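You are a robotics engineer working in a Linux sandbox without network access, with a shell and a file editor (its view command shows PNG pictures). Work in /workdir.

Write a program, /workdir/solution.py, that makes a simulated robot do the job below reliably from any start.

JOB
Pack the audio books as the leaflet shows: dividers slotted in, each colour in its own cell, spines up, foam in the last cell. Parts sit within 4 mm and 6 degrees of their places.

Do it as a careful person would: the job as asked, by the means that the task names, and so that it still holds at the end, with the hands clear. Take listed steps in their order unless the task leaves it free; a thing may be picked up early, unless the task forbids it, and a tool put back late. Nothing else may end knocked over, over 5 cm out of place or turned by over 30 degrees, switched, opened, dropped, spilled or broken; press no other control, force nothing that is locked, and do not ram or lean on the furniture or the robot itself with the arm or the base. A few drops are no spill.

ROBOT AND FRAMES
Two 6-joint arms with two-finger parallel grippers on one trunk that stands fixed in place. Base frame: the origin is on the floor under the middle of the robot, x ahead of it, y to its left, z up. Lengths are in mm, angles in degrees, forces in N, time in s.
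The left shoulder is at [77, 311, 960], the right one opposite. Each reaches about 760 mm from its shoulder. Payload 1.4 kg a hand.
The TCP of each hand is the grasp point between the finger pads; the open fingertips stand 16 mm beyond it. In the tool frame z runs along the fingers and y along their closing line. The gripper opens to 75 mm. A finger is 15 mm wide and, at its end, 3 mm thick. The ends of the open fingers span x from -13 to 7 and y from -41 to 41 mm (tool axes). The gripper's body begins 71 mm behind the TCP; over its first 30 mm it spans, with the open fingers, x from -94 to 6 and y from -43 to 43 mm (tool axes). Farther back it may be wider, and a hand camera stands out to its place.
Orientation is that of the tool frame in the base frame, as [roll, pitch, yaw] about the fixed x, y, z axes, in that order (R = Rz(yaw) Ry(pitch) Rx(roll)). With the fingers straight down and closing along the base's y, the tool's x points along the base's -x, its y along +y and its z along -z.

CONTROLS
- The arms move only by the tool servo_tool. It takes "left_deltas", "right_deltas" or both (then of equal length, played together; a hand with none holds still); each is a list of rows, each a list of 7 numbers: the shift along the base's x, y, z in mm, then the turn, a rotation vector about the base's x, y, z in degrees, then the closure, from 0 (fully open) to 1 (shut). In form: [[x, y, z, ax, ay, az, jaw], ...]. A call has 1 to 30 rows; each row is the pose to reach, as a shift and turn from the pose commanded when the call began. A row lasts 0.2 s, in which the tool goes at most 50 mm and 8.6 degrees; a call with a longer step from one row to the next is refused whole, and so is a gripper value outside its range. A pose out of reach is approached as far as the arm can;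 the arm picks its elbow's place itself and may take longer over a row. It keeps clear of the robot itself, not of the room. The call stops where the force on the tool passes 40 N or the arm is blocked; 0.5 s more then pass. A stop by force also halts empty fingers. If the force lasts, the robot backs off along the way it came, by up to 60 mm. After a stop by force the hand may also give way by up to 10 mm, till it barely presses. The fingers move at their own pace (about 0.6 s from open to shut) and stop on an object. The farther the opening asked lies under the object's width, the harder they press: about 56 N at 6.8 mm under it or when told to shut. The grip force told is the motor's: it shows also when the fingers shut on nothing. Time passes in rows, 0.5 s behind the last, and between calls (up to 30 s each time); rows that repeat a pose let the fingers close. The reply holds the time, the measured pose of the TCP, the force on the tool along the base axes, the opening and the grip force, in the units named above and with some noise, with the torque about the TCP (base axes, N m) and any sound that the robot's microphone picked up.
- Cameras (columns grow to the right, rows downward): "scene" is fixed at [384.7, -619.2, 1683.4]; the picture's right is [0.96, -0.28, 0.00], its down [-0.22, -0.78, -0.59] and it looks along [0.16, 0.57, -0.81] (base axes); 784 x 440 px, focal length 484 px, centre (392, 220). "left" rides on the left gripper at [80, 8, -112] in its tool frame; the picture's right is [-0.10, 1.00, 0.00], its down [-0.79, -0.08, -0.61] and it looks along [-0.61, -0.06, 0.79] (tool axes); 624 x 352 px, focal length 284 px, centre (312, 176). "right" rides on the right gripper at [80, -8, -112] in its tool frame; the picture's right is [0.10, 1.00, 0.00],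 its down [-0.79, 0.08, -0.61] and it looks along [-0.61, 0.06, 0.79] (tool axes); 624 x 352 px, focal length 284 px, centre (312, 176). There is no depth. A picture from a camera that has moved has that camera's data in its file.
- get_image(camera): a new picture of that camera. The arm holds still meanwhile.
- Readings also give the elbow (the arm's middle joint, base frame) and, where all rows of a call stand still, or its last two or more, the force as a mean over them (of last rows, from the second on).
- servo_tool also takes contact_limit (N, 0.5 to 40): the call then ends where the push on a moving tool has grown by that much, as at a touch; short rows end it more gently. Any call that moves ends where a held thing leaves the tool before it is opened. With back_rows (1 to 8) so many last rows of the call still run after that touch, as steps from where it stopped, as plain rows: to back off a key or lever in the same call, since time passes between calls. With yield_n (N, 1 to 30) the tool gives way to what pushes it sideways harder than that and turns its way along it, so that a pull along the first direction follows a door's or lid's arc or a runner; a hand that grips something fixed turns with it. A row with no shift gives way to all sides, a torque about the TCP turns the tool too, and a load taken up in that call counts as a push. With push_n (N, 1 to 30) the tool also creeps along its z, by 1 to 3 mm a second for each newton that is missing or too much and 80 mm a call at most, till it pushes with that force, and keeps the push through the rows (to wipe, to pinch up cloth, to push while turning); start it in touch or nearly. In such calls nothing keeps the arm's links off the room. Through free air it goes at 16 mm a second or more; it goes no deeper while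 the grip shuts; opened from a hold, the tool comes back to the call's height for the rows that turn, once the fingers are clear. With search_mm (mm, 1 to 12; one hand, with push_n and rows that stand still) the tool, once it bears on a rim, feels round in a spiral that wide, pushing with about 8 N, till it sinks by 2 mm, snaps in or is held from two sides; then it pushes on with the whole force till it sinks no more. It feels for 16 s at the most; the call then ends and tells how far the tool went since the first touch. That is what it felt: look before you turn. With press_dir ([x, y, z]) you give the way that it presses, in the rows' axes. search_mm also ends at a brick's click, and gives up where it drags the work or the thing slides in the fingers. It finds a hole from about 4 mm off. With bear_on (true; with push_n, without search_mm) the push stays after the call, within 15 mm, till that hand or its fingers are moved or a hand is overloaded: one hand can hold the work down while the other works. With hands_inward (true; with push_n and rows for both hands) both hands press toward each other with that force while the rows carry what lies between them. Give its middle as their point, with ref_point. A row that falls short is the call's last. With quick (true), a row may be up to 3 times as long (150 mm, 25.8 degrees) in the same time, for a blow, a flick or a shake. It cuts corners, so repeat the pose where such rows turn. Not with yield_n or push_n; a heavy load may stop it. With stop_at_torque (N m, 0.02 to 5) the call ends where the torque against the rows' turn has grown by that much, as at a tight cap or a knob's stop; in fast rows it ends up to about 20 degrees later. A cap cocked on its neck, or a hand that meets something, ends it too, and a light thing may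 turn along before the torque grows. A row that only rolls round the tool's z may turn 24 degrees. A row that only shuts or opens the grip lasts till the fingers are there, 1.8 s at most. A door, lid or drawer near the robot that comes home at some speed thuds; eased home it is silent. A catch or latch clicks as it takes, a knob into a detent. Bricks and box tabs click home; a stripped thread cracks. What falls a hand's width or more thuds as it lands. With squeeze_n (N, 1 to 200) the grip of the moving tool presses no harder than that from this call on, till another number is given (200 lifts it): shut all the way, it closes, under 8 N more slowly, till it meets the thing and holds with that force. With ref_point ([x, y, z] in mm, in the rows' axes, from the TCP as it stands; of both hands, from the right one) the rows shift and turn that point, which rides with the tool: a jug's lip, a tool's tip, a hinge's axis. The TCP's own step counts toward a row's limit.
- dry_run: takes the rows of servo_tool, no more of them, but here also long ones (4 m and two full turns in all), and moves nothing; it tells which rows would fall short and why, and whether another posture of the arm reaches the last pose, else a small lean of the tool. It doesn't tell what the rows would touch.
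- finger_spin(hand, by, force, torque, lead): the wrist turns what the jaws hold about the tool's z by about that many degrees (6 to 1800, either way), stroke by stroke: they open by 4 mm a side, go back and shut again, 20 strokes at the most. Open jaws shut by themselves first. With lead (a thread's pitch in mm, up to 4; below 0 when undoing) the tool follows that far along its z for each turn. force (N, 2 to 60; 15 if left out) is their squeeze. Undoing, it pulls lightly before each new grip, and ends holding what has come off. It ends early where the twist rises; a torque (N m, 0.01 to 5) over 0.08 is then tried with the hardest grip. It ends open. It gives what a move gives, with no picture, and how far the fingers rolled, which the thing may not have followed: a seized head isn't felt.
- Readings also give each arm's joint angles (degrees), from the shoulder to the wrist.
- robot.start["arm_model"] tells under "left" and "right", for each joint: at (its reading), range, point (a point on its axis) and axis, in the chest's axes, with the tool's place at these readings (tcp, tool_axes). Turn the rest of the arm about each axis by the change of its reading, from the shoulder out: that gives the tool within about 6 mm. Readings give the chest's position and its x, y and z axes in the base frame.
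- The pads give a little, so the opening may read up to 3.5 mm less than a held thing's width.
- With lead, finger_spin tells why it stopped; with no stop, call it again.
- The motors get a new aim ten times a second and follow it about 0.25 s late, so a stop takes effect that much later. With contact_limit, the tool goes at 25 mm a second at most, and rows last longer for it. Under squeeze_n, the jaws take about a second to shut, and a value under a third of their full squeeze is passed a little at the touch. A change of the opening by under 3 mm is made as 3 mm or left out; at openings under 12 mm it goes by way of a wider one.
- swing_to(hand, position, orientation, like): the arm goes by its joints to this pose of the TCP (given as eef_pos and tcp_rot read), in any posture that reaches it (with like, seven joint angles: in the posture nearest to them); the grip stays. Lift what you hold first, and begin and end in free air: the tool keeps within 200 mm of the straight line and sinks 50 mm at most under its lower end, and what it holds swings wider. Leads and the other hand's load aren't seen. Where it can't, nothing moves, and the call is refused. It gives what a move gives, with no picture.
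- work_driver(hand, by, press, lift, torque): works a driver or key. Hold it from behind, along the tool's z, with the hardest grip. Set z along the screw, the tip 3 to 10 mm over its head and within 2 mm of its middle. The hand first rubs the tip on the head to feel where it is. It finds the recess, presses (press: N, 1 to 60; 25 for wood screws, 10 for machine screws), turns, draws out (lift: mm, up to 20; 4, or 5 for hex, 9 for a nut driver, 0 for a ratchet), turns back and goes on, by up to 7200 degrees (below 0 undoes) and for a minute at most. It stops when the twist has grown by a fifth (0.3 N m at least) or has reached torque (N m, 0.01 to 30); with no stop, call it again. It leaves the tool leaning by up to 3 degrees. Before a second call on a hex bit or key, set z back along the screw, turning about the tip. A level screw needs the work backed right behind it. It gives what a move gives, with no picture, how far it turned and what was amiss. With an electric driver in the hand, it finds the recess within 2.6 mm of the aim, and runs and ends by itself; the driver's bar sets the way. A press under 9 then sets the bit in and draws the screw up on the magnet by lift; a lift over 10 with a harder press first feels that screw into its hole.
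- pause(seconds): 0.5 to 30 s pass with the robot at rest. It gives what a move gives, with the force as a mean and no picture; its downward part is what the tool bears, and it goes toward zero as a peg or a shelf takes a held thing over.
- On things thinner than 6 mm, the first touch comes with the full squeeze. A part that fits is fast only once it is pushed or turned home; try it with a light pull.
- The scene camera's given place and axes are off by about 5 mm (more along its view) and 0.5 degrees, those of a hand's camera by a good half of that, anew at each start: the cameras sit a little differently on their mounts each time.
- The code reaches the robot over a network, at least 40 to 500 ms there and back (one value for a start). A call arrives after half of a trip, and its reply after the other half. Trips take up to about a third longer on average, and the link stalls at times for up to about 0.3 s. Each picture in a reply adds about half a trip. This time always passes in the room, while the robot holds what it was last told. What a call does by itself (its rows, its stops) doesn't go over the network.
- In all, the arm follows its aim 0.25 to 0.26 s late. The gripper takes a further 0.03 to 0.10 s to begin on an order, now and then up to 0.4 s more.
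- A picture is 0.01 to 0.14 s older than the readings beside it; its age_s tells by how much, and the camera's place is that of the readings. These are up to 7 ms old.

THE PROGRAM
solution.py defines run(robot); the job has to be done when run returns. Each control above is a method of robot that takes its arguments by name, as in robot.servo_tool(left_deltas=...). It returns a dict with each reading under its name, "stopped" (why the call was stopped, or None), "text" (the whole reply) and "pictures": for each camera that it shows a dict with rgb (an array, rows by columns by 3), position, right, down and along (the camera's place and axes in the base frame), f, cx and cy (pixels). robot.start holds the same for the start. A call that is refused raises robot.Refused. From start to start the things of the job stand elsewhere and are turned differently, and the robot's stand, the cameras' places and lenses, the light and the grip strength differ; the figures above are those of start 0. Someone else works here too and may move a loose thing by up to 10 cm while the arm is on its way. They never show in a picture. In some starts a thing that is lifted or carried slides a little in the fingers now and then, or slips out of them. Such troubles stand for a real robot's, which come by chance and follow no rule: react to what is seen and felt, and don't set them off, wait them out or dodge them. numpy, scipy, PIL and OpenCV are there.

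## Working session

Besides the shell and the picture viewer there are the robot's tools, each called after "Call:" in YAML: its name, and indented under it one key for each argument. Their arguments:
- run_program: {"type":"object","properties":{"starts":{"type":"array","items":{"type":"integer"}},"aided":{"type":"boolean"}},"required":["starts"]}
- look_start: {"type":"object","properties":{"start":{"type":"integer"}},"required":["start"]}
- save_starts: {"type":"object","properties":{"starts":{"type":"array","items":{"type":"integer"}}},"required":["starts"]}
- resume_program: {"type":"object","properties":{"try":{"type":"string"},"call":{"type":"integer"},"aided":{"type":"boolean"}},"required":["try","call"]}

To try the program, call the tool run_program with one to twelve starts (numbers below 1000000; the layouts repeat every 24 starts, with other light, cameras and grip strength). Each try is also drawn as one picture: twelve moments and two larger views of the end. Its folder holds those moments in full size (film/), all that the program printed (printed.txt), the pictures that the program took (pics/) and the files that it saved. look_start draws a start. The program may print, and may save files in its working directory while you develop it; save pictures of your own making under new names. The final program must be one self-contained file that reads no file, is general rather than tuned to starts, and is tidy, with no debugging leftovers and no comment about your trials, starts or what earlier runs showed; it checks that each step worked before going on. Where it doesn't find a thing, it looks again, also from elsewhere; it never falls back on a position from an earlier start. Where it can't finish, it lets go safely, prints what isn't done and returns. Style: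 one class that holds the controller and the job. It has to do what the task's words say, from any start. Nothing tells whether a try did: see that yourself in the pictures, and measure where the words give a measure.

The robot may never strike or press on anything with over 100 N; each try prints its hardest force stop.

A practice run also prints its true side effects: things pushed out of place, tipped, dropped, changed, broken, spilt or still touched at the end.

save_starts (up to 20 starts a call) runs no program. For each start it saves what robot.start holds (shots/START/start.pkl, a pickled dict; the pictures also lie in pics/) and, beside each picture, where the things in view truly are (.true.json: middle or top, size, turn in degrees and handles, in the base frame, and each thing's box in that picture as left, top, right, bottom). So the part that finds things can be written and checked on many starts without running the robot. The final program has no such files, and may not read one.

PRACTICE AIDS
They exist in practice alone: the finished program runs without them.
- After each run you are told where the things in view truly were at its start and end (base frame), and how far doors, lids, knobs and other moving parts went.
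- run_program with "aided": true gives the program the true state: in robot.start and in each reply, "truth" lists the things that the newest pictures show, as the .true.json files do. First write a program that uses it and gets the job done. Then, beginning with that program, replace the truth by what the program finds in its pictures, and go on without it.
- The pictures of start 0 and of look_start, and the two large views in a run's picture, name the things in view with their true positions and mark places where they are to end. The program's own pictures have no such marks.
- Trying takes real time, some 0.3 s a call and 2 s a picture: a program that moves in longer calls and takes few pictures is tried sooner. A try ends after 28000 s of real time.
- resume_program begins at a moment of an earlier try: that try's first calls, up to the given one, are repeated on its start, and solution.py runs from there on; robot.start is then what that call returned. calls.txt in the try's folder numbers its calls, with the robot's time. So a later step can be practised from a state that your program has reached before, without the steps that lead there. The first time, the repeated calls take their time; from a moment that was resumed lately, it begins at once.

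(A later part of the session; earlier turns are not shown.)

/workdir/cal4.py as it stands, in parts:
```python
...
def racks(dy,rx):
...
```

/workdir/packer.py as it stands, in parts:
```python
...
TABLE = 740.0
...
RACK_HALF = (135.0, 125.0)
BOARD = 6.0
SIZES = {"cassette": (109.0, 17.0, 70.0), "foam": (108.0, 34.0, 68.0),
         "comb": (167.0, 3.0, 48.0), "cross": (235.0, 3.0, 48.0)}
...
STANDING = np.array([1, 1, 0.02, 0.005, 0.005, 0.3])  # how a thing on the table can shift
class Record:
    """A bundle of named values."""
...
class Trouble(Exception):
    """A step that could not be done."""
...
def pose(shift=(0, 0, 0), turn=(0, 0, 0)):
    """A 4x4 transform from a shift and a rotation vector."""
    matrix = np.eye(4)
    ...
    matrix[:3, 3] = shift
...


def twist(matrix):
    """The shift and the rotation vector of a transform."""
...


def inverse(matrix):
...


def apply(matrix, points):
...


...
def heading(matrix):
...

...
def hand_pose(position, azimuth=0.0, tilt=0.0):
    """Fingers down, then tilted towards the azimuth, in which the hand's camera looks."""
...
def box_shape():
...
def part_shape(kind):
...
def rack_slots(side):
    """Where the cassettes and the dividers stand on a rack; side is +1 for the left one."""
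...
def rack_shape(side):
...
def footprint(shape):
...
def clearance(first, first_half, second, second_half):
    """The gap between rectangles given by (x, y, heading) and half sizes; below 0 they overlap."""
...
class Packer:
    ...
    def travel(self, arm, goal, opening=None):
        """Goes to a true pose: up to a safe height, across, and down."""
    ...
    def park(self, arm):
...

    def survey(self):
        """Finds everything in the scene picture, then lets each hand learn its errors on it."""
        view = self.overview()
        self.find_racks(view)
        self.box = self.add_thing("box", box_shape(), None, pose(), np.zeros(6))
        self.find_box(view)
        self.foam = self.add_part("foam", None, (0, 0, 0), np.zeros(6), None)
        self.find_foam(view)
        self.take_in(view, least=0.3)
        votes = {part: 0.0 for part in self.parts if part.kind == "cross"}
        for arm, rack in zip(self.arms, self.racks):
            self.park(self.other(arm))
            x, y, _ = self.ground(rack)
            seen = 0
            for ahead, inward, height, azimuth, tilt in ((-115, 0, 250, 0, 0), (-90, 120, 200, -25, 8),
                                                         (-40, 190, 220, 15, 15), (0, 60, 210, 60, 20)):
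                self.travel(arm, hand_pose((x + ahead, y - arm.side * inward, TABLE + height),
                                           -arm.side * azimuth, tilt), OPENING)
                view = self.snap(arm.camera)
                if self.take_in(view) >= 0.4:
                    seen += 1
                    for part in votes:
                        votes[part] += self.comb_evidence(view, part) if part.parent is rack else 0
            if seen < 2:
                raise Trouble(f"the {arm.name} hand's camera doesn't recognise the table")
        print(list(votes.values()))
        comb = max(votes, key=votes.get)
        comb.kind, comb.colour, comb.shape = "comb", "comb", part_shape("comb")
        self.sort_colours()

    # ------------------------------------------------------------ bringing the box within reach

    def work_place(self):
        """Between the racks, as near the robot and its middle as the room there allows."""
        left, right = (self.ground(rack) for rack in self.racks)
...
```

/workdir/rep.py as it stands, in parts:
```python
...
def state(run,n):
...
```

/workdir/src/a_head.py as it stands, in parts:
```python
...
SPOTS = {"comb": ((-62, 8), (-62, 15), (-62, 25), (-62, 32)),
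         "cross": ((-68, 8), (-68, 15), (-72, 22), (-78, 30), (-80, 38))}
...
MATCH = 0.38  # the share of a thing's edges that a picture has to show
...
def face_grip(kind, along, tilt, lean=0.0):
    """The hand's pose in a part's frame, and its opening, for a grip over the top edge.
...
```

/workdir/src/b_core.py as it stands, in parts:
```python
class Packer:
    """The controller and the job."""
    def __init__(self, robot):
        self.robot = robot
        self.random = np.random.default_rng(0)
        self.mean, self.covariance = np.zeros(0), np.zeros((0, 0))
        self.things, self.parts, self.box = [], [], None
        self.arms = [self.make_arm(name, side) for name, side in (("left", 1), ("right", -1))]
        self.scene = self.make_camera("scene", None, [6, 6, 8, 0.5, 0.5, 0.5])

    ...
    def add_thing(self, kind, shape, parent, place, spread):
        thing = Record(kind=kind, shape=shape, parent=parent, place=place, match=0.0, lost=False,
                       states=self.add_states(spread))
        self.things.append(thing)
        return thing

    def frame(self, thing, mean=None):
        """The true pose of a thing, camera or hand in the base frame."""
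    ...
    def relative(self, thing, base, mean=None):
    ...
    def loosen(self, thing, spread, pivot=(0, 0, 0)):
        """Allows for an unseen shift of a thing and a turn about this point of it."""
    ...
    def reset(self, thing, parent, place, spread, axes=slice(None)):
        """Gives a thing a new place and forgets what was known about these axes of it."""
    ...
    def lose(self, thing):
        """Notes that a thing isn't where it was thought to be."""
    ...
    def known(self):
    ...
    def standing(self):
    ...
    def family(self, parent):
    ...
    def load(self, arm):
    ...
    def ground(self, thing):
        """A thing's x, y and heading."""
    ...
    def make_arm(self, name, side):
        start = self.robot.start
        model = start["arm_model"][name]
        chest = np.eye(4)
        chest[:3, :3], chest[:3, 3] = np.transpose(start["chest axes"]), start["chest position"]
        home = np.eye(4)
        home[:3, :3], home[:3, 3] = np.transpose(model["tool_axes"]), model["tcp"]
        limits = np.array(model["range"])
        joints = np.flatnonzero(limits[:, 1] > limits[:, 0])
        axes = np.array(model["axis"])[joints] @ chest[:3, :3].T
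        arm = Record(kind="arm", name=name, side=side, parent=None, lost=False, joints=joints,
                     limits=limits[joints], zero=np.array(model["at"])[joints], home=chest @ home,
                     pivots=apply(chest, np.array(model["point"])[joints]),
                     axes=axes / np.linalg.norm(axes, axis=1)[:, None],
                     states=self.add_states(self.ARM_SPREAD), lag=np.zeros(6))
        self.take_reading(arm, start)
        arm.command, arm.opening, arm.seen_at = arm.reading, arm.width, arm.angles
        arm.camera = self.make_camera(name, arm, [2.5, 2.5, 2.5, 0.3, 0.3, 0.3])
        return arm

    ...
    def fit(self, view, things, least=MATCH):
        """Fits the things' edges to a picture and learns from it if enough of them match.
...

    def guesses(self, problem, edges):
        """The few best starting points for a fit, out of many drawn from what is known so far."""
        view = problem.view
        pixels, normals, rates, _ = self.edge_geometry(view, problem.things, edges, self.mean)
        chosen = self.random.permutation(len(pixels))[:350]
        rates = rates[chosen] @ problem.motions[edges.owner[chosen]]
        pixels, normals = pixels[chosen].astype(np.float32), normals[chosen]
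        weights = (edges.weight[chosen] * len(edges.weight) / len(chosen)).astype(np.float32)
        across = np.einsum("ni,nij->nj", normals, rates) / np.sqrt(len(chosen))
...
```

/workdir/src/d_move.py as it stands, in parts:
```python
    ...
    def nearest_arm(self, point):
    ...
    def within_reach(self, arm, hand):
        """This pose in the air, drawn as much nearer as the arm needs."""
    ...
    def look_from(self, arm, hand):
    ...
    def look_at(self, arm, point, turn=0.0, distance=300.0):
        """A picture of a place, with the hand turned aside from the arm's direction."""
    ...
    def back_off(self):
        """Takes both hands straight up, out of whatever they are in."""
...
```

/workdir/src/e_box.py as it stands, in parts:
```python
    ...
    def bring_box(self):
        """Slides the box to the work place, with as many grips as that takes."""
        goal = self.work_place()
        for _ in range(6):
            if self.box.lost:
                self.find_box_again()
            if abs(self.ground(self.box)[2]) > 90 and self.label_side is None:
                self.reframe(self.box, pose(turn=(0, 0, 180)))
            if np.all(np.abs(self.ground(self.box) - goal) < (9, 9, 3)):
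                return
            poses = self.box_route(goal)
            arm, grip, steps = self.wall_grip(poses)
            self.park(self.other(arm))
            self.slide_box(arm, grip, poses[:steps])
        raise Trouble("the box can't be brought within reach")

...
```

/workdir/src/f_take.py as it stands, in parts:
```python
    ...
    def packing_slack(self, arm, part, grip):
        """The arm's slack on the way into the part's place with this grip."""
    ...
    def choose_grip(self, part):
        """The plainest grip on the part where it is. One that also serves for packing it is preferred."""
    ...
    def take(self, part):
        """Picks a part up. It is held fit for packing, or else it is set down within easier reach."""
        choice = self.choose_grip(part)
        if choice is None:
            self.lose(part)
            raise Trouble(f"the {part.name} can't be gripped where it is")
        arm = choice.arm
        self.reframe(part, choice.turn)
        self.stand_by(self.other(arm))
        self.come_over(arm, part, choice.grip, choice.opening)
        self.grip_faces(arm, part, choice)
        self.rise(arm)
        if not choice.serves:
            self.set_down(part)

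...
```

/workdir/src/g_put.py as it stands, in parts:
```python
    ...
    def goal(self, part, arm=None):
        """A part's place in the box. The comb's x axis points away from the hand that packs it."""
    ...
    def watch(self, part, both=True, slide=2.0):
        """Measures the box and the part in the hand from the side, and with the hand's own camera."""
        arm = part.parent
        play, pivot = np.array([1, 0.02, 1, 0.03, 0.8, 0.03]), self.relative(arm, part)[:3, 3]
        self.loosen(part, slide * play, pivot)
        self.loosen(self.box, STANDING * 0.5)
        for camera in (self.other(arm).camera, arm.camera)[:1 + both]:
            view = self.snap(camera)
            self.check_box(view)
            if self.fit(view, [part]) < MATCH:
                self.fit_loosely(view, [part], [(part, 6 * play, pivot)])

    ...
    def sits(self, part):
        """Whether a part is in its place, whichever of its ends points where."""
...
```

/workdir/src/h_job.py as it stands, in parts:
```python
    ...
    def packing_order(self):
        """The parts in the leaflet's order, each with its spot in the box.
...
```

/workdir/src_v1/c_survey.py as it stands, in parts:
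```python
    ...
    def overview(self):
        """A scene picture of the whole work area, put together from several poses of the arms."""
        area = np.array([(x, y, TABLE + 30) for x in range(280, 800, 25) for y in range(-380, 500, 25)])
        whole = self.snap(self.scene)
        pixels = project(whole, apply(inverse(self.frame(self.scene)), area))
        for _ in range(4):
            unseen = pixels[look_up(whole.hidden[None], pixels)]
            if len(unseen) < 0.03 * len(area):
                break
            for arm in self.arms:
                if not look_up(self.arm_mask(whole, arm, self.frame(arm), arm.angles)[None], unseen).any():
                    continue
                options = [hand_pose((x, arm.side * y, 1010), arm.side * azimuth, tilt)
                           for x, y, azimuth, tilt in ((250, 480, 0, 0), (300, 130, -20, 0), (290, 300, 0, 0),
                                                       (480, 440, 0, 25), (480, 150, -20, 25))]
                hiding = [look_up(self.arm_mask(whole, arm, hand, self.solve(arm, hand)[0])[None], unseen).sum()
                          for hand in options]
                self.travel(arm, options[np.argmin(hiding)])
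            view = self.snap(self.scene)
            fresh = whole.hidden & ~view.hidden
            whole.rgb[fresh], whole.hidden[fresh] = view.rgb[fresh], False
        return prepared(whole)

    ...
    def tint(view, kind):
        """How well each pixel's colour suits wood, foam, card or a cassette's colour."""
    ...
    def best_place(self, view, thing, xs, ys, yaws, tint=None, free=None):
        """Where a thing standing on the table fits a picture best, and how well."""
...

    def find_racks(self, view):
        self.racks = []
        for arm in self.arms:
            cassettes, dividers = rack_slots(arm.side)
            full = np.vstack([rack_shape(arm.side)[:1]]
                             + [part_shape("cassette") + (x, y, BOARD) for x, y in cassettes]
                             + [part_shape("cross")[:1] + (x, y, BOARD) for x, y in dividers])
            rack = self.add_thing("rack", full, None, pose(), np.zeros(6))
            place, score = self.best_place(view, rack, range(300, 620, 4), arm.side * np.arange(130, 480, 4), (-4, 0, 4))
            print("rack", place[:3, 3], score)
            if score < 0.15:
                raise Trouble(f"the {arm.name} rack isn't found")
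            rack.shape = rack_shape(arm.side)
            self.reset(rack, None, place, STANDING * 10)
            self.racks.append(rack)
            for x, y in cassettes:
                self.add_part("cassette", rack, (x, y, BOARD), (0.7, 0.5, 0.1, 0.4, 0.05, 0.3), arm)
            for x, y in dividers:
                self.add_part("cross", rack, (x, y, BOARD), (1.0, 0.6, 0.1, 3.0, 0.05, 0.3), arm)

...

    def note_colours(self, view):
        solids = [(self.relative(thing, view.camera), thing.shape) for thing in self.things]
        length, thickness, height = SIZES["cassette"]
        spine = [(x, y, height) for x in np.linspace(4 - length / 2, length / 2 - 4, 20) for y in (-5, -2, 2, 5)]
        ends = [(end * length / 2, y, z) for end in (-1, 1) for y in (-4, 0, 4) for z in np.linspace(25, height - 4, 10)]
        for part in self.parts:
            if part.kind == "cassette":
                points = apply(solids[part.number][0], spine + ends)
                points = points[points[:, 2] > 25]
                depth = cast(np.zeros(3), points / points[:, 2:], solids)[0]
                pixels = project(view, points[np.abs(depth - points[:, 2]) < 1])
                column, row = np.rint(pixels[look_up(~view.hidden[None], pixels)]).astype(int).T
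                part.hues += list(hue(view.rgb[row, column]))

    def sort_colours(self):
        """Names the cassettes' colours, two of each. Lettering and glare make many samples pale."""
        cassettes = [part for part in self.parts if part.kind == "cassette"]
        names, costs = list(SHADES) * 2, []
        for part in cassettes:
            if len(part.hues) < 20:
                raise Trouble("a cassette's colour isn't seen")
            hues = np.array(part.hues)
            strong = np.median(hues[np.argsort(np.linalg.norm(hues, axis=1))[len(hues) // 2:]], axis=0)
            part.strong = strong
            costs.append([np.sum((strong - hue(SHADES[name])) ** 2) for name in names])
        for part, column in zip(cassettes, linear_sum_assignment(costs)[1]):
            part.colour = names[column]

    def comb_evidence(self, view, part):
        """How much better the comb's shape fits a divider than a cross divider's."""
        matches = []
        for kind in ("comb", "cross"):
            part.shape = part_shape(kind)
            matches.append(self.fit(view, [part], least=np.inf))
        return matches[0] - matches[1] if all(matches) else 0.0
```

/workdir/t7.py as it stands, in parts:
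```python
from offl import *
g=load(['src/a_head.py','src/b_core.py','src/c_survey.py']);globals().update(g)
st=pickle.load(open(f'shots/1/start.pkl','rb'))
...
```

```bash
cd /workdir; python3 - <<'E'
def sub(f,a,b):
    s=open(f).read();assert s.count(a)==1,(f,a,s.count(a));open(f,'w').write(s.replace(a,b))
f='src/b_core.py'
sub(f,'self.things, self.parts, self.box = [], [], None','self.things, self.parts, self.racks = [], [], []\n        self.box = self.foam = self.label_side = None')
sub(f,'thing = Record(kind=kind, shape=shape,','thing = Record(kind=kind, name=kind, shape=shape,')
sub(f,'lag=np.zeros(6))','lag=np.zeros(6), held=0.0)')
sub(f,'''    def guesses(self, problem, edges):''','''    def fit_loosely(self, view, things, doubts):
        """Fits with more room for some things, given as the arguments of loosen. The room goes if it fails."""
        covariance = self.covariance.copy()
        for doubt in doubts:
            self.loosen(*doubt)
        match = self.fit(view, things, MATCH + 0.04)
        if not match >= MATCH + 0.04:
            self.covariance = covariance
        return match

    def measure(self, view, things):
        """Fits standing things. If they don't match, the arm or the box may be farther off than thought."""
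        match = self.fit(view, things)
        if match < MATCH:
            doubts = [(self.box, STANDING * 6)]
            if view.camera.parent:
                doubts.append((view.camera.parent, (4, 4, 4, 1.2, 1.2, 1.2)))
            self.fit_loosely(view, self.standing(), doubts)
            match = self.fit(view, things, least=np.inf)
        return match

    def guesses(self, problem, edges):''')
f='src/e_box.py'
sub(f,'''            if np.all(np.abs(self.ground(self.box) - goal) < (9, 9, 3)):''','''            near_enough = (9, 9, 3) if len(self.family(self.box)) == 1 else (25, 30, 10)
            if np.all(np.abs(self.ground(self.box) - goal) < near_enough):''')
sub('src/g_put.py','''            if self.fit(view, [part]) < MATCH:''','''            if self.fit(view, [part]) < MATCH:''')
f='src/c_survey.py';s=open(f).read()
a=s.index('    def find_racks');b=s.index('    def note_colours')
s=s[:a]+'''    def find_rack(self, view, arm):
        """Adds the rack on this arm's side, with the parts that stand in it."""
        cassettes, dividers = rack_slots(arm.side)
        full = np.vstack([rack_shape(arm.side)[:1]]
                         + [part_shape("cassette") + (x, y, BOARD) for x, y in cassettes]
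                         + [part_shape("cross")[:1] + (x, y, BOARD) for x, y in dividers])
        rack = self.add_thing("rack", full, None, pose(), np.zeros(6))
        place, score = self.best_place(view, rack, range(300, 620, 4), arm.side * np.arange(130, 480, 4), (-4, 0, 4))
        if score < 0.15:
            raise Trouble(f"the {arm.name} rack isn't found")
        rack.shape = rack_shape(arm.side)
        self.reset(rack, None, place, STANDING * 10)
        self.racks.append(rack)
        for x, y in cassettes:
            self.add_part("cassette", rack, (x, y, BOARD), (0.7, 0.5, 0.1, 0.4, 0.05, 0.3))
        for x, y in dividers:
            self.add_part("cross", rack, (x, y, BOARD), (1.0, 0.6, 0.1, 3.0, 0.05, 0.3))

    def add_part(self, kind, parent, position, spread):
        part = self.add_thing(kind, part_shape(kind), parent, pose(position), spread)
        part.colour, part.hues, part.spot, part.side = kind, [], None, 0
        self.parts.append(part)
        return part

    def find_box(self, view, xs=range(330, 790, 6), ys=range(-170, 260, 6), yaws=range(-90, 90, 4)):
        place, score = self.best_place(view, self.box, xs, ys, yaws, self.tint(view, "box"))
        if score < 0.35:
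            raise Trouble("the box isn't found")
        self.reset(self.box, None, place, STANDING * 10)

    def check_box(self, view):
        """Measures the box with what is in it."""
        if self.measure(view, self.family(self.box)) < MATCH - 0.04:
            self.lose(self.box)
            raise Trouble("the box isn't where it was")

    def find_box_again(self):
        """Looks around the box's last place: in the scene picture, then with the hands' cameras."""
        x, y, yaw = self.ground(self.box)
        around = np.arange(-132, 133, 6)
        for arm in (None, *self.arms):
            if arm is not None:
                self.park(self.other(arm))
            view = self.overview() if arm is None else self.look_at(arm, np.array([x, y]), distance=380)
            try:
                self.find_box(view, x + around, y + around, yaw + np.arange(-60, 61, 4))
                self.check_box(view)
                arm = self.nearest_arm(self.ground(self.box))
                self.park(self.other(arm))
                return self.check_box(self.look_at(arm, self.ground(self.box)))
            except Trouble:
                self.back_off()
        raise Trouble("the box isn't found again")

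    def find_foam(self, view):
        """Finds the foam block standing on the table or on a rack. If it isn't seen, it is searched for later."""
        def free(places):
            return np.min([clearance(places, footprint(self.foam.shape), self.ground(other), footprint(other.shape))
                           for other in [self.box] + self.parts[:-1]], axis=0) > -8

        place, score = self.best_place(view, self.foam, range(300, 800, 5), range(-300, 380, 5),
                                       range(-90, 90, 10), self.tint(view, "foam"), free)
        place[2, 3] += BOARD * any(clearance(self.ground(rack), RACK_HALF, (*place[:2, 3], 0), (0, 0)) < 0
                                   for rack in self.racks)
        self.reset(self.foam, None, place, (8, 8, 2, 0.1, 0.1, 6))
        self.foam.lost = score < 0.3

'''+s[b:]
s=s.replace('''        solids = [(self.relative(thing, view.camera), thing.shape) for thing in self.things]''','''        solids = [(self.relative(thing, view.camera), thing.shape) for thing in self.known()]''')
s=s.replace("apply(solids[part.number][0], spine + ends)","apply(self.relative(part, view.camera), spine + ends)")
s=s.replace("            part.strong = strong\n","")
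s=s.replace("            part.colour = names[column]","            part.colour, part.name = names[column], names[column] + \" cassette\"")
s=s.replace("return matches[0] - matches[1] if all(matches) else 0.0","return np.nan_to_num(matches[0] - matches[1])")
s=s.replace("self.travel(arm, options[np.argmin(hiding)])","self.travel(arm, self.within_reach(arm, options[np.argmin(hiding)]))")
s+='''    def survey(self):
        """Finds everything in the scene picture, then lets each hand learn its errors on it."""
        view = self.overview()
        for arm in self.arms:
            self.find_rack(view, arm)
        self.box = self.add_thing("box", box_shape(), None, pose(), np.zeros(6))
        self.find_box(view)
        self.foam = self.add_part("foam", None, (0, 0, 0), np.zeros(6))
        self.find_foam(view)
        if self.fit(view, self.standing(), least=0.3) >= 0.3:
            self.note_colours(view)
        votes = {part: 0.0 for part in self.parts if part.kind == "cross"}
        for arm, rack in zip(self.arms, self.racks):
            self.park(self.other(arm))
            x, y, _ = self.ground(rack)
            seen = 0
            for ahead, inward, height, azimuth, tilt in ((-115, 0, 250, 0, 0), (-90, 120, 200, -25, 8),
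                                                         (-40, 190, 220, 15, 15), (0, 60, 210, 60, 20)):
                view = self.look_from(arm, hand_pose((x + ahead, y - arm.side * inward, TABLE + height),
                                                     -arm.side * azimuth, tilt))
                if self.measure(view, self.standing()) >= MATCH:
                    seen += 1
                    self.note_colours(view)
                    for part in votes:
                        votes[part] += self.comb_evidence(view, part) if part.parent is rack else 0
            if seen < 2:
                raise Trouble(f"the {arm.name} hand's camera doesn't recognise the table")
        comb = max(votes, key=votes.get)
        comb.kind, comb.colour, comb.shape = "comb", "comb", part_shape("comb")
        for part in votes:
            part.name = part.kind + " divider"
        self.sort_colours()

'''
open(f,'w').write(s)
open('src/c_tsearch.py','w').write('''    def search_views(self, part, centre):
        arm = self.nearest_arm(centre)
        self.park(self.other(arm))
        views = []
        for turn in (-50, 50, 0):
            view = self.look_at(arm, centre, turn)
            self.measure(view, self.standing())
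            view.eye = inverse(self.frame(view.camera))
            views.append(view)
        return views

    def search(self, part):
        views = self.search_views(part, self.frame(part)[:3, 3])
        self.reset(part, *part.home, (15, 1, 0.5, 2, 0.5, 0.5))
        self.fit(views[-1], [part])
        if not part.match > 0.45:
            part.lost = True
            raise KeyError("search")

''')
sub('src/f_take.py','''        arm = choice.arm
''','''        arm = choice.arm
        part.home = part.parent, self.relative(part, part.parent)
''')
E
cat > src/z_dev.py <<'E'


# ---- dev hooks
import pickle,sys,types,time,os,traceback,gzip
np.set_printoptions(precision=1,suppress=True,linewidth=200)
_m=types.ModuleType('packer_rec');sys.modules['packer_rec']=_m;_m.Record=Record;Record.__module__='packer_rec'
_n=[0,0,0];_snap=Packer.snap;_fit=Packer.fit;_refine=Packer.refine;_last=[]
def _snap2(self,camera):
    v=_snap(self,camera);_n[0]+=1;v.id=_n[0];return v
def _refine2(self,*a):
    r=_refine(self,*a);_last.append(r);return r
def _save(view):
    if not hasattr(view,'saved'):
        view.saved=1;cv2.imwrite(f'view{view.id:03d}.png',np.dstack([view.rgb[...,::-1].astype(np.uint8),255-view.hidden.astype(np.uint8)]))
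    return Record(**{k_:v for k_,v in view.__dict__.items() if k_ in('camera','focal','centre','id','eye')})
def _st(self): return {k_:v for k_,v in self.__dict__.items() if k_!='robot'}
def _fit2(self,view,things,*a,**k):
    _n[1]+=1
    with gzip.open(f'fit{_n[1]:03d}.pkl','wb',1) as f: pickle.dump((_st(self),_save(view),things,a,k),f)
    _last.clear();m=_fit(self,view,things,*a,**k);r=max(_last,key=lambda r:r.score) if _last else None
    print(f'      fit {_n[1]} view {view.id} {view.camera.name} {things[0].kind}x{len(things)} m={m:.2f}',f'z={np.linalg.norm(r.guess):.1f}' if hasattr(r,'guess') else '')
    return m
Packer.snap=_snap2;Packer.fit=_fit2;Packer.refine=_refine2
def _after(name,text):
    old=getattr(Packer,name)
    def new(self,*a,**k):
        r=old(self,*a,**k);t=text(self,r,*a,**k)
        if t: print(t)
        return r
    setattr(Packer,name,new)
def _held(s,arm):
    p=s.load(arm)
    if p is None or p is s.box: return ''
    h=SIZES[p.kind][0]/2;return ' '.join(map(str,apply(s.relative(p,s.box),[(-h,0,0),(h,0,0)])))
_after('watch',lambda s,r,p,**k:f'   seen {_held(s,p.parent)} in hand {twist(s.relative(p.parent,p))} #{s.robot.n}')
for _w in('settle','wiggle','creep','shift'): _after(_w,lambda s,r,arm,*a,_w=_w,**k:_held(s,arm) and f'   {_w} {_held(s,arm)}')
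_after('inspect',lambda s,r,p,arm:f'INSPECT {p.name} m={p.match:.2f} {twist(inverse(s.goal(p,arm))@s.relative(p,s.box))} {s.sits(p)} #{s.robot.n}')
_after('choose_grip',lambda s,r,p:f'GRIP {p.name} '+(f'{r.arm.name} along={r.along} tilt={r.tilt} lean={r.lean} serves={r.serves} cost={r.cost:.0f} #{s.robot.n}' if r else 'none'))
_after('close',lambda s,r,arm,*a:f'   closed {r}')
_after('come_over',lambda s,r,arm,p,g,o:f'   over m={p.match:.2f} {twist(inverse(g)@s.relative(arm,p))}')
_after('wall_grip',lambda s,r,poses:f'WALL {r[0].name} {twist(r[1])} {r[2]}/{len(poses)} from {s.ground(s.box)} #{s.robot.n}')
_after('read_label',lambda s,r:f'LABEL {s.label_side} box {s.ground(s.box)} #{s.robot.n}')
_after('survey',lambda s,r:f'SURVEY box {s.ground(s.box)} foam {s.ground(s.foam)} {s.foam.match:.2f} '+' '.join(p.colour[:3] for p in s.parts))
_after('best_place',lambda s,r,v,t,*a,**k:f'   place {t.kind} {r[0][:2,3]} {heading(r[0]):.0f} {r[1]:.2f}')
def _dump(s,r,part,centre):
    _n[2]+=1
    with gzip.open(f'search{_n[2]:02d}.pkl','wb',1) as f: pickle.dump((_st(s),[_save(v) for v in r],part,centre,s.robot.truth),f)
    return f'SEARCH {_n[2]} {part.name} {centre}'
_after('search_views',_dump)
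class _Tap:
    def __init__(s,r): s.r=r;s.start=r.start;s.Refused=r.Refused;s.n=0;s.truth=None
    def __getattr__(s,name):
        def call(**k):
            rep=getattr(s.r,name)(**k);s.n+=1;s.truth=rep.get('truth',s.truth)
            if name=='servo_tool':
                odd=[l for l in rep['text'].split('\n') if not l.startswith(('clock','left_','right_','chest','stops so far')) and 'allow a turn' not in l]
                if odd or rep['stopped']: print('   !! call',s.n,rep['clock'],' | '.join(odd)[:170],[rep[a+'_eef_pos'] for a in('left','right') if a+'_deltas' in k])
            return rep
        return call
def _main(P): P.run()
#EXTRA
def run(robot):
    with open('log.txt','w',buffering=1) as f:
        old=sys.stdout;sys.stdout=f
        try: _main(Packer(_Tap(robot)))
        except Exception: traceback.print_exc(file=f)
        finally: sys.stdout=old
E
cat > build.sh <<'E'
#!/bin/bash
# ./build.sh [final | extra-file]
cd /workdir; cat src/[a-y]_*.py > packer.py
if [ "$1" = final ]; then cp packer.py solution.py; else cat packer.py src/z_dev.py $1 > solution.py; fi
python3 -c "import ast;ast.parse(open('solution.py').read())"; python3 -m pyflakes packer.py 2>/dev/null; wc -l solution.py
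E
cat > summ.sh <<'E'
#!/bin/bash
# ./summ.sh RUN [lines]
for d in runs/$1_start*; do echo "== $d $(grep -c INSPECT $d/log.txt) inspected; reach: $(grep -c 'out of reach' $d/log.txt)"; grep -E 'Not done|Trying|packed|Error|stopped in|SEARCH|FOUND|False|lean=-?[1-9]' $d/log.txt | sed 's/the commanded pose is now the measured one//' | cut -c1-150 | head -${2:-7}; done
E
chmod +x summ.sh; ./build.sh; cat > t10.py <<'E'
from rep import *
import time
P=state(44,60)[0]
for t in P.things+P.arms: t.lost=False;t.name=getattr(t,'name',t.kind);t.side=getattr(t,'side',0)
P.label_side=-1
for p in P.parts: p.colour=p.colour
for x,y in((410,0),(450,18),(459,27)):
  for side in (-1,1):
    P.reset(P.box,None,pose((x,y,TABLE)),np.zeros(6));P.label_side=side
    out=[]
    for p in P.packing_order():
        for a in P.arms:
            sl=[P.packing_slack(a,p,face_grip(p.kind,*s)[0]) for s in SPOTS[p.kind]]
            k=next((i for i,v in enumerate(sl) if v>7),None);out.append(f'{SPOTS[p.kind][k][1]}' if k is not None else f'!{max(sl):.0f}')
    print(x,y,side,'L',' '.join(out[::2]),'| R',' '.join(out[1::2]))
t=time.time();print(P.choose_grip(P.parts[3]).__dict__['tilt'],time.time()-t)
for f in((731,215,85),(736,277,83),(718,294,68),(720,-128,-12),(716,252,-42),(679,229,42),(605,263,83)):
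    P.reset(P.foam,None,pose((*f[:2],TABLE),(0,0,f[2])),np.zeros(6));t=time.time();r=P.choose_grip(P.foam);print(f,r and (r.arm.name,r.along,r.tilt,r.lean,r.serves,round(r.cost)),round(time.time()-t,1))
E
OMP_NUM_THREADS=1 python3 t10.py
```

```text
1611 solution.py
410 0 -1 L 8 8 8 8 5 5 12 12 18 18 24 24 5 5 5 5 5 5 5 | R 8 8 8 8 18 24 12 18 12 12 5 5 5 5 5 5 5 5 5
410 0 1 L 8 8 8 8 5 12 5 5 5 5 5 5 24 24 18 18 12 12 5 | R 8 8 8 8 5 5 5 5 5 5 5 5 5 5 12 12 18 12 24
450 18 -1 L 8 8 8 8 12 12 18 18 24 24 29 24 5 5 5 5 5 5 12 | R 8 8 8 8 29 33 24 24 18 18 12 18 12 12 5 5 5 5 5
450 18 1 L 8 8 8 8 12 12 5 5 5 5 5 5 29 29 24 24 18 18 12 | R 8 8 8 8 5 5 5 5 5 5 12 12 12 12 18 18 24 24 29
459 27 -1 L 8 8 8 8 12 12 18 18 24 24 29 29 5 5 5 5 5 5 12 | R 8 8 8 8 33 33 24 29 18 24 18 18 18 18 12 12 5 5 5
459 27 1 L 8 8 8 8 12 12 5 5 5 5 5 5 29 29 24 24 18 18 12 | R 8 8 8 8 5 5 5 5 12 5 18 12 18 18 24 18 29 24 33
29 0.1481943130493164
(731, 215, 85) ('left', -12, 18, 38, False, 274) 1.7
(736, 277, 83) ('left', -12, 18, -38, False, 251) 1.5
(718, 294, 68) ('left', 0, 5, 38, np.False_, 231) 1.1
(720, -128, -12) ('right', -40, 42, 12, True, 66) 0.4
(716, 252, -42) ('left', -38, 38, 12, True, 73) 0.5
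(679, 229, 42) ('left', -34, 33, -12, True, 61) 0.4
(605, 263, 83) ('left', -5, 12, -12, True, 36) 0.2
```

```bash
cd /workdir; ls; wc -l src/*; cat build.sh; cat summ.sh; cat src/a_head.py
```

```text
an1.py
build.sh
cal0.py
cal1.py
cal2.py
cal3.py
cal4.py
cal5.py
crop.py
ex2.py
ex3.py
ex4.py
exlib.py
geo0.py
kin.py
mont.py
offl.py
packer.py
pics
rect.py
rep.py
runs
shots
solution.py
src
src_v1
start0
summ.sh
t1.py
t10.py
t2.py
t3.py
t4.py
t5.py
t6.py
t7.py
t8.py
t9.py
top.py
v
vis.py
  334 src/a_head.py
  427 src/b_core.py
  179 src/c_survey.py
   19 src/c_tsearch.py
  182 src/d_move.py
  103 src/e_box.py
  107 src/f_take.py
  134 src/g_put.py
   59 src/h_job.py
   67 src/z_dev.py
 1611 total
#!/bin/bash
# ./build.sh [final | extra-file]
cd /workdir; cat src/[a-y]_*.py > packer.py
if [ "$1" = final ]; then cp packer.py solution.py; else cat packer.py src/z_dev.py $1 > solution.py; fi
python3 -c "import ast;ast.parse(open('solution.py').read())"; python3 -m pyflakes packer.py 2>/dev/null; wc -l solution.py
#!/bin/bash
# ./summ.sh RUN [lines]
for d in runs/$1_start*; do echo "== $d $(grep -c INSPECT $d/log.txt) inspected; reach: $(grep -c 'out of reach' $d/log.txt)"; grep -E 'Not done|Trying|packed|Error|stopped in|SEARCH|FOUND|False|lean=-?[1-9]' $d/log.txt | sed 's/the commanded pose is now the measured one//' | cut -c1-150 | head -${2:-7}; done
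"""Packs the audio book box as its leaflet shows.

The box is slid between the two racks, where both hands reach it. The comb and
the cross dividers are slotted in, the cassettes go into their cells by colour
and the foam block goes in last.

All things are modelled as sets of cuboids, whose edges are fitted to the
pictures. One Kalman filter holds the poses of the things together with the
errors of the arms and cameras. Lengths are in mm, angles in degrees.
"""
import itertools

import cv2
import numpy as np
from scipy.optimize import linear_sum_assignment
from scipy.spatial.transform import Rotation

TABLE = 740.0
BOX_HALF = (124.2, 90.3)
RIM, FLOOR, WALL, LINER, GROOVE, PITCH = 57.0, 9.0, 5.8, 4.2, 5.0, 41.0
RACK_HALF = (135.0, 125.0)
BOARD = 6.0
SIZES = {"cassette": (109.0, 17.0, 70.0), "foam": (108.0, 34.0, 68.0),
         "comb": (167.0, 3.0, 48.0), "cross": (235.0, 3.0, 48.0)}

# The leaflet's rows, from left to right as seen from the label.
BACK_ROW = ("red", "yellow", "blue", "white")
FRONT_ROW = ("green", "orange", "purple", "foam")
SHADES = {"red": (170, 35, 35), "yellow": (205, 170, 30), "blue": (35, 75, 170),
          "white": (200, 200, 195), "green": (30, 120, 60), "orange": (215, 105, 30),
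          "purple": (95, 45, 145)}

DIVIDERS = ("comb", "cross")

# Where along a part the fingers take it, and the hand's tilt. More tilt reaches farther.
SPOTS = {"comb": ((-62, 8), (-62, 15), (-62, 25), (-62, 32)),
         "cross": ((-68, 8), (-68, 15), (-72, 22), (-78, 30), (-80, 38))}
SPOTS["cassette"] = SPOTS["foam"] = ((0, 5), (-5, 12), (-12, 18), (-20, 24), (-28, 29), (-34, 33),
                                     (-38, 38), (-40, 42))

OPENING = 75.0
MATCH = 0.38  # the share of a thing's edges that a picture has to show
BITE = 14.0  # how far the fingertips reach down a part
CRUISE = TABLE + 98  # the lowest point of a hand or its load on the way
CUBE = np.array(list(itertools.product((-1.0, 1.0), repeat=3)))
STANDING = np.array([1, 1, 0.02, 0.005, 0.005, 0.3])  # how a thing on the table can shift


class Record:
    """A bundle of named values."""

    def __init__(self, **values):
        self.__dict__.update(values)


class Trouble(Exception):
    """A step that could not be done."""


# ---------------------------------------------------------------- geometry

def pose(shift=(0, 0, 0), turn=(0, 0, 0)):
    """A 4x4 transform from a shift and a rotation vector."""
    matrix = np.eye(4)
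    matrix[:3, :3] = cv2.Rodrigues(np.radians(np.asarray(turn, float)))[0]
    matrix[:3, 3] = shift
    return matrix


def twist(matrix):
    """The shift and the rotation vector of a transform."""
    return np.r_[matrix[:3, 3], Rotation.from_matrix(matrix[:3, :3]).as_rotvec(degrees=True)]


def inverse(matrix):
    result = np.eye(4)
    result[:3, :3] = matrix[:3, :3].T
    result[:3, 3] = -result[:3, :3] @ matrix[:3, 3]
    return result


def apply(matrix, points):
    return np.asarray(points, float) @ matrix[:3, :3].T + matrix[:3, 3]


def offset(start, end):
    """Shift and turn from one pose to another, both along the base axes."""
    step = end @ inverse(start)
    return np.r_[end[:3, 3] - start[:3, 3], twist(step)[3:]]


def moved(matrix, shift=(0, 0, 0), turn=(0, 0, 0)):
    """A pose shifted and turned about its own origin, along the base axes."""
    result = pose(turn=turn) @ matrix
    result[:3, 3] = matrix[:3, 3] + shift
    return result


def heading(matrix):
    return np.degrees(np.arctan2(matrix[1, 0], matrix[0, 0]))


def wrapped(angle, period=360.0):
    return (angle + period / 2) % period - period / 2


def hand_pose(position, azimuth=0.0, tilt=0.0):
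    """Fingers down, then tilted towards the azimuth, in which the hand's camera looks."""
    return pose(position, (0, 0, azimuth)) @ pose(turn=(0, 180 - tilt, 0))


# ---------------------------------------------------------------- shapes
# A shape is an array of cuboids (lowest and highest corner). Its origin is the
# middle of its underside, x runs along it and z is up.

def block(x, y, z):
    return np.sort(np.array([x, y, z], float)).T


def box_shape():
    length, width = BOX_HALF
    inner_x, inner_y, gap = length - WALL, width - WALL, GROOVE / 2
    stops = np.r_[LINER - inner_y, [k * PITCH + side * gap for k in (-1, 0, 1) for side in (-1, 1)],
                  inner_y - LINER].reshape(-1, 2)
    blocks = [block((-length, length), (-width, width), (0, FLOOR))]
    for side in (-1, 1):
        blocks.append(block((-length, length), (side * inner_y, side * width), (0, RIM)))
        blocks.append(block((side * inner_x, side * length), (-width, width), (0, RIM)))
        blocks += [block((end * gap, end * (inner_x - LINER)),
                         (side * (inner_y - LINER), side * inner_y), (FLOOR, RIM)) for end in (-1, 1)]
        blocks += [block((side * (inner_x - LINER), side * inner_x), span, (FLOOR, RIM))
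                   for span in stops]
    return np.array(blocks)


def part_shape(kind):
    length, thickness, height = SIZES[kind]
    across = (-thickness / 2, thickness / 2)
    if kind not in ("comb", "cross"):
        return np.array([block((-length / 2, length / 2), across, (0, height))])
    slots = (-PITCH, 0, PITCH) if kind == "comb" else (0,)
    stops = np.r_[-length / 2, [slot + side * GROOVE / 2 for slot in slots for side in (-1, 1)],
                  length / 2].reshape(-1, 2)
    back = (0, height / 2) if kind == "comb" else (height / 2, height)
    return np.array([block((-length / 2, length / 2), across, back)]
                    + [block(span, across, (0, height)) for span in stops])


def rack_slots(side):
    """Where the cassettes and the dividers stand on a rack; side is +1 for the left one."""
    cassettes = [(x, side * y) for y in (-100, -60, -20, 20) for x in (-66, 66)]
    del cassettes[1]
    return cassettes, [(0, side * 67), (0, side * 107)]


def rack_shape(side):
    blocks = [block((-RACK_HALF[0], RACK_HALF[0]), (-RACK_HALF[1], RACK_HALF[1]), (0, BOARD))]
    for slots, half, gap in zip(rack_slots(side), (50, 100), (9.5, 2.5)):
        blocks += [block((x - half, x + half), (y + k * gap, y + k * (gap + 3)), (BOARD, BOARD + 14))
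                   for x, y in slots for k in (-1, 1)]
    return np.array(blocks)


def finger_drop(tilt):
    """How far the lowest corner of a fingertip is below the TCP at this tilt."""
    return 16 * np.cos(np.radians(tilt)) + 7 * np.sin(np.radians(tilt))


def face_grip(kind, along, tilt, lean=0.0):
    """The hand's pose in a part's frame, and its opening, for a grip over the top edge.

    A hand that leans to one side turns the part as it closes.
    """
    _, thickness, height = SIZES[kind]
    half, cos, sin = thickness / 2, np.cos(np.radians(lean)), abs(np.sin(np.radians(lean)))
    tips = half * (cos - sin) - BITE
    far, near = half * (cos + sin), (tips * sin - half) / cos
    middle = (along, np.sign(lean) * (far + near) / 2, tips + finger_drop(tilt))
    return (pose((0, 0, height - half), (lean, 0, 0)) @ hand_pose(middle, 0, tilt),
            min(far - near + 22, OPENING))


def hand_hulls(opening):
    """Corner points of the two fingers, the gripper's body and the camera, in the tool frame."""
    finger = np.array([(7, 0, 16), (-13, 0, 16), (7, 3, 16), (-13, 3, 16), (7, 0, -71),
                       (-94, 0, -71), (-94, 25, -71), (7, 25, -60), (7, 25, -90)], float)
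    return ([(finger + (0, opening / 2, 0)) * (1, side, 1) for side in (-1, 1)]
            + [CUBE * (51, 46, 21) + (-44, 0, -89), CUBE * (50, 18, 16) + (50, 0, -116)])


def hand_points(opening):
    """Points all over the hand, in the tool frame."""
    return np.vstack([np.linspace(hull[a], hull[b], 9) for hull in hand_hulls(opening)
                      for a, b in itertools.combinations(range(len(hull)), 2)])


def corners(shape):
    low, high = shape[:, 0].min(0), shape[:, 1].max(0)
    return np.array(list(itertools.product(*zip(low, high))))


def footprint(shape):
    return corners(shape)[-1, :2]


def clearance(first, first_half, second, second_half):
    """The gap between rectangles given by (x, y, heading) and half sizes; below 0 they overlap."""
    first, second = np.asarray(first, float), np.asarray(second, float)
    between = (second[..., 0] - first[..., 0]) + 1j * (second[..., 1] - first[..., 1])
    turn = np.radians(second[..., 2] - first[..., 2])
    cos, sin, gaps = np.abs(np.cos(turn)), np.abs(np.sin(turn)), []
    for place, own, other in ((first, first_half, second_half), (second, second_half, first_half)):
        local = between * np.exp(-1j * np.radians(place[..., 2]))
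        gaps += [np.abs(local.real) - own[0] - cos * other[0] - sin * other[1],
                 np.abs(local.imag) - own[1] - sin * other[0] - cos * other[1]]
    return np.max(gaps, axis=0)


def edge_points(shape, spacing):
    """Points on the cuboids' edges, with direction, edge number and the two face normals."""
    rows = []
    for low, high in shape:
        for axis, ends in itertools.product(range(3), itertools.product((0, 1), repeat=2)):
            count = max(1, int((high[axis] - low[axis]) / spacing))
            points, normals = np.empty((count, 3)), np.zeros(3)
            points[:, axis] = low[axis] + (np.arange(count) + 0.5) / count * (high[axis] - low[axis])
            for other, end in zip(np.delete(np.arange(3), axis), ends):
                points[:, other] = (low, high)[end][other]
                normals[other] = 2 * end - 1
            rows.append(np.c_[points, np.tile(np.r_[np.eye(3)[axis], normals, len(rows)], (count, 1))])
    rows = np.vstack(rows)
    return Record(point=rows[:, :3], along=rows[:, 3:6], normals=rows[:, 6:9],
                  edge=rows[:, 9].astype(int))


def cast(origin, directions, solids):
    """Depth, solid and face axis that each ray meets first; solids are (pose, shape) pairs."""
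    depth = np.full(len(directions), np.inf)
    solid, face = np.full((2, len(directions)), -1)
    for number, (matrix, shape) in enumerate(solids):
        start = apply(inverse(matrix), origin)
        local = directions @ matrix[:3, :3]
        slope = 1 / np.where(np.abs(local) < 1e-9, 1e-9, local)
        bounds = (corners(shape)[[0, -1], None] - start) * slope
        rays = np.flatnonzero(bounds.min(0).max(1) < bounds.max(0).min(1))
        low, high = ((shape[:, k] - start) * slope[rays, None] for k in (0, 1))
        entry = np.minimum(low, high)
        near, far = entry.max(2), np.maximum(low, high).min(2)
        near = np.where((near < far) & (near > 0), near, np.inf)
        first = (np.arange(len(rays)), near.argmin(1))
        closer = near[first] < depth[rays]
        rays = rays[closer]
        depth[rays], solid[rays], face[rays] = near[first][closer], number, entry[first].argmax(1)[closer]
    return depth, solid, face


# ---------------------------------------------------------------- pictures

def camera_pose(picture):
    matrix = np.eye(4)
    axes = np.transpose([picture["right"], picture["down"], picture["along"]])
    matrix[:3, :3], matrix[:3, 3] = Rotation.from_matrix(axes).as_matrix(), picture["position"]
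    return matrix


def prepared(view):
    """Adds to a view what the edge fits work on: log colours with the hue stressed, and edge maps."""
    log = np.log(view.rgb + 20)
    view.features = np.ascontiguousarray(2 * log - 1.4 * log.mean(2, keepdims=True))
    view.coarse, view.fine = edge_maps(view.features, view.hidden)
    return view


def hue(rgb):
    """Red over green and green over blue, as logarithms."""
    return -np.diff(np.log(np.asarray(rgb, np.float32) + 12), axis=-1)


def project(view, points):
    """Pixels of points that are given in the camera's frame."""
    return view.focal * points[..., :2] / np.maximum(points[..., 2:], 1.0) + view.centre


def look_up(maps, pixels, layer=0):
    """Values of a stack of maps at the nearest pixels; zero outside the picture."""
    _, height, width = maps.shape
    column, row = np.rint(pixels[..., 0]).astype(np.int32), np.rint(pixels[..., 1]).astype(np.int32)
    inside = (column >= 0) & (column < width) & (row >= 0) & (row < height)
    return maps.take((layer * height + row) * width + column, mode="clip") * inside


def blurred(image, sigma):
    return cv2.GaussianBlur(image, (0, 0), sigma)


def edge_maps(features, hidden):
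    """How much each pixel looks like an edge, for twelve directions, coarse and fine."""
    smooth = blurred(features, 0.8)
    gx, gy = cv2.Sobel(smooth, -1, 1, 0) / 8, cv2.Sobel(smooth, -1, 0, 1) / 8
    xx, xy, yy = (np.einsum("ijk,ijk->ij", a, b) for a, b in ((gx, gx), (gx, gy), (gy, gy)))
    power = [np.sqrt(np.abs(c * c * xx + 2 * c * s * xy + s * s * yy)) for c, s in
             ((np.float32(np.cos(a)), np.float32(np.sin(a))) for a in np.arange(12) * np.pi / 12)]
    coarse, fine = [], []
    for k in range(12):
        edge = np.tanh(np.maximum(power[k] - 1.5 * power[k - 6], 0) / 0.06)
        clutter = 0.7 * blurred(edge, 6)
        coarse.append(1.6 * (blurred(edge, 2) - clutter) * ~hidden)
        fine.append((blurred(edge, 0.7) - clutter) * ~hidden)
    return np.array(coarse), np.array(fine)


def direction_layer(normals):
    return np.rint(np.arctan2(normals[:, 1], normals[:, 0]) * 12 / np.pi).astype(np.int32) % 12


def nearest_edges(features, pixels, normals, reach):
    """Distance along each normal to the likeliest edge, and how clear that edge is."""
    steps = np.arange(-2 * reach - 1, 2 * reach + 1.1, 0.5)
    tangents = normals @ [[0, -1], [1, 0]]
    profile = 0
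    for slide in (-1.5, -0.5, 0.5, 1.5):
        grid = ((pixels + slide * tangents)[:, None] + steps[:, None] * normals[:, None])
        profile = profile + cv2.remap(features, grid.astype(np.float32), None, cv2.INTER_CUBIC,
                                      borderMode=cv2.BORDER_REPLICATE) / 4
    contrast = np.linalg.norm(profile[:, 4:] - profile[:, :-4], axis=2)
    before, peak, after = contrast[:, :-2], contrast[:, 1:-1], contrast[:, 2:]
    steps = steps[3:-3]
    merit = ((peak >= before) & (peak > after)) * np.tanh(peak / 0.4) * np.exp(-0.5 * (steps / reach) ** 2)
    best = (np.arange(len(merit)), merit.argmax(1))
    before, peak, after, found = before[best], peak[best], after[best], merit[best] > 0
    shift = steps[best[1]] + 0.25 * (before - after) / np.minimum(before - 2 * peak + after, -1e-6)
    return np.where(found, shift, 0), found * np.tanh(peak / 0.2) ** 2
```

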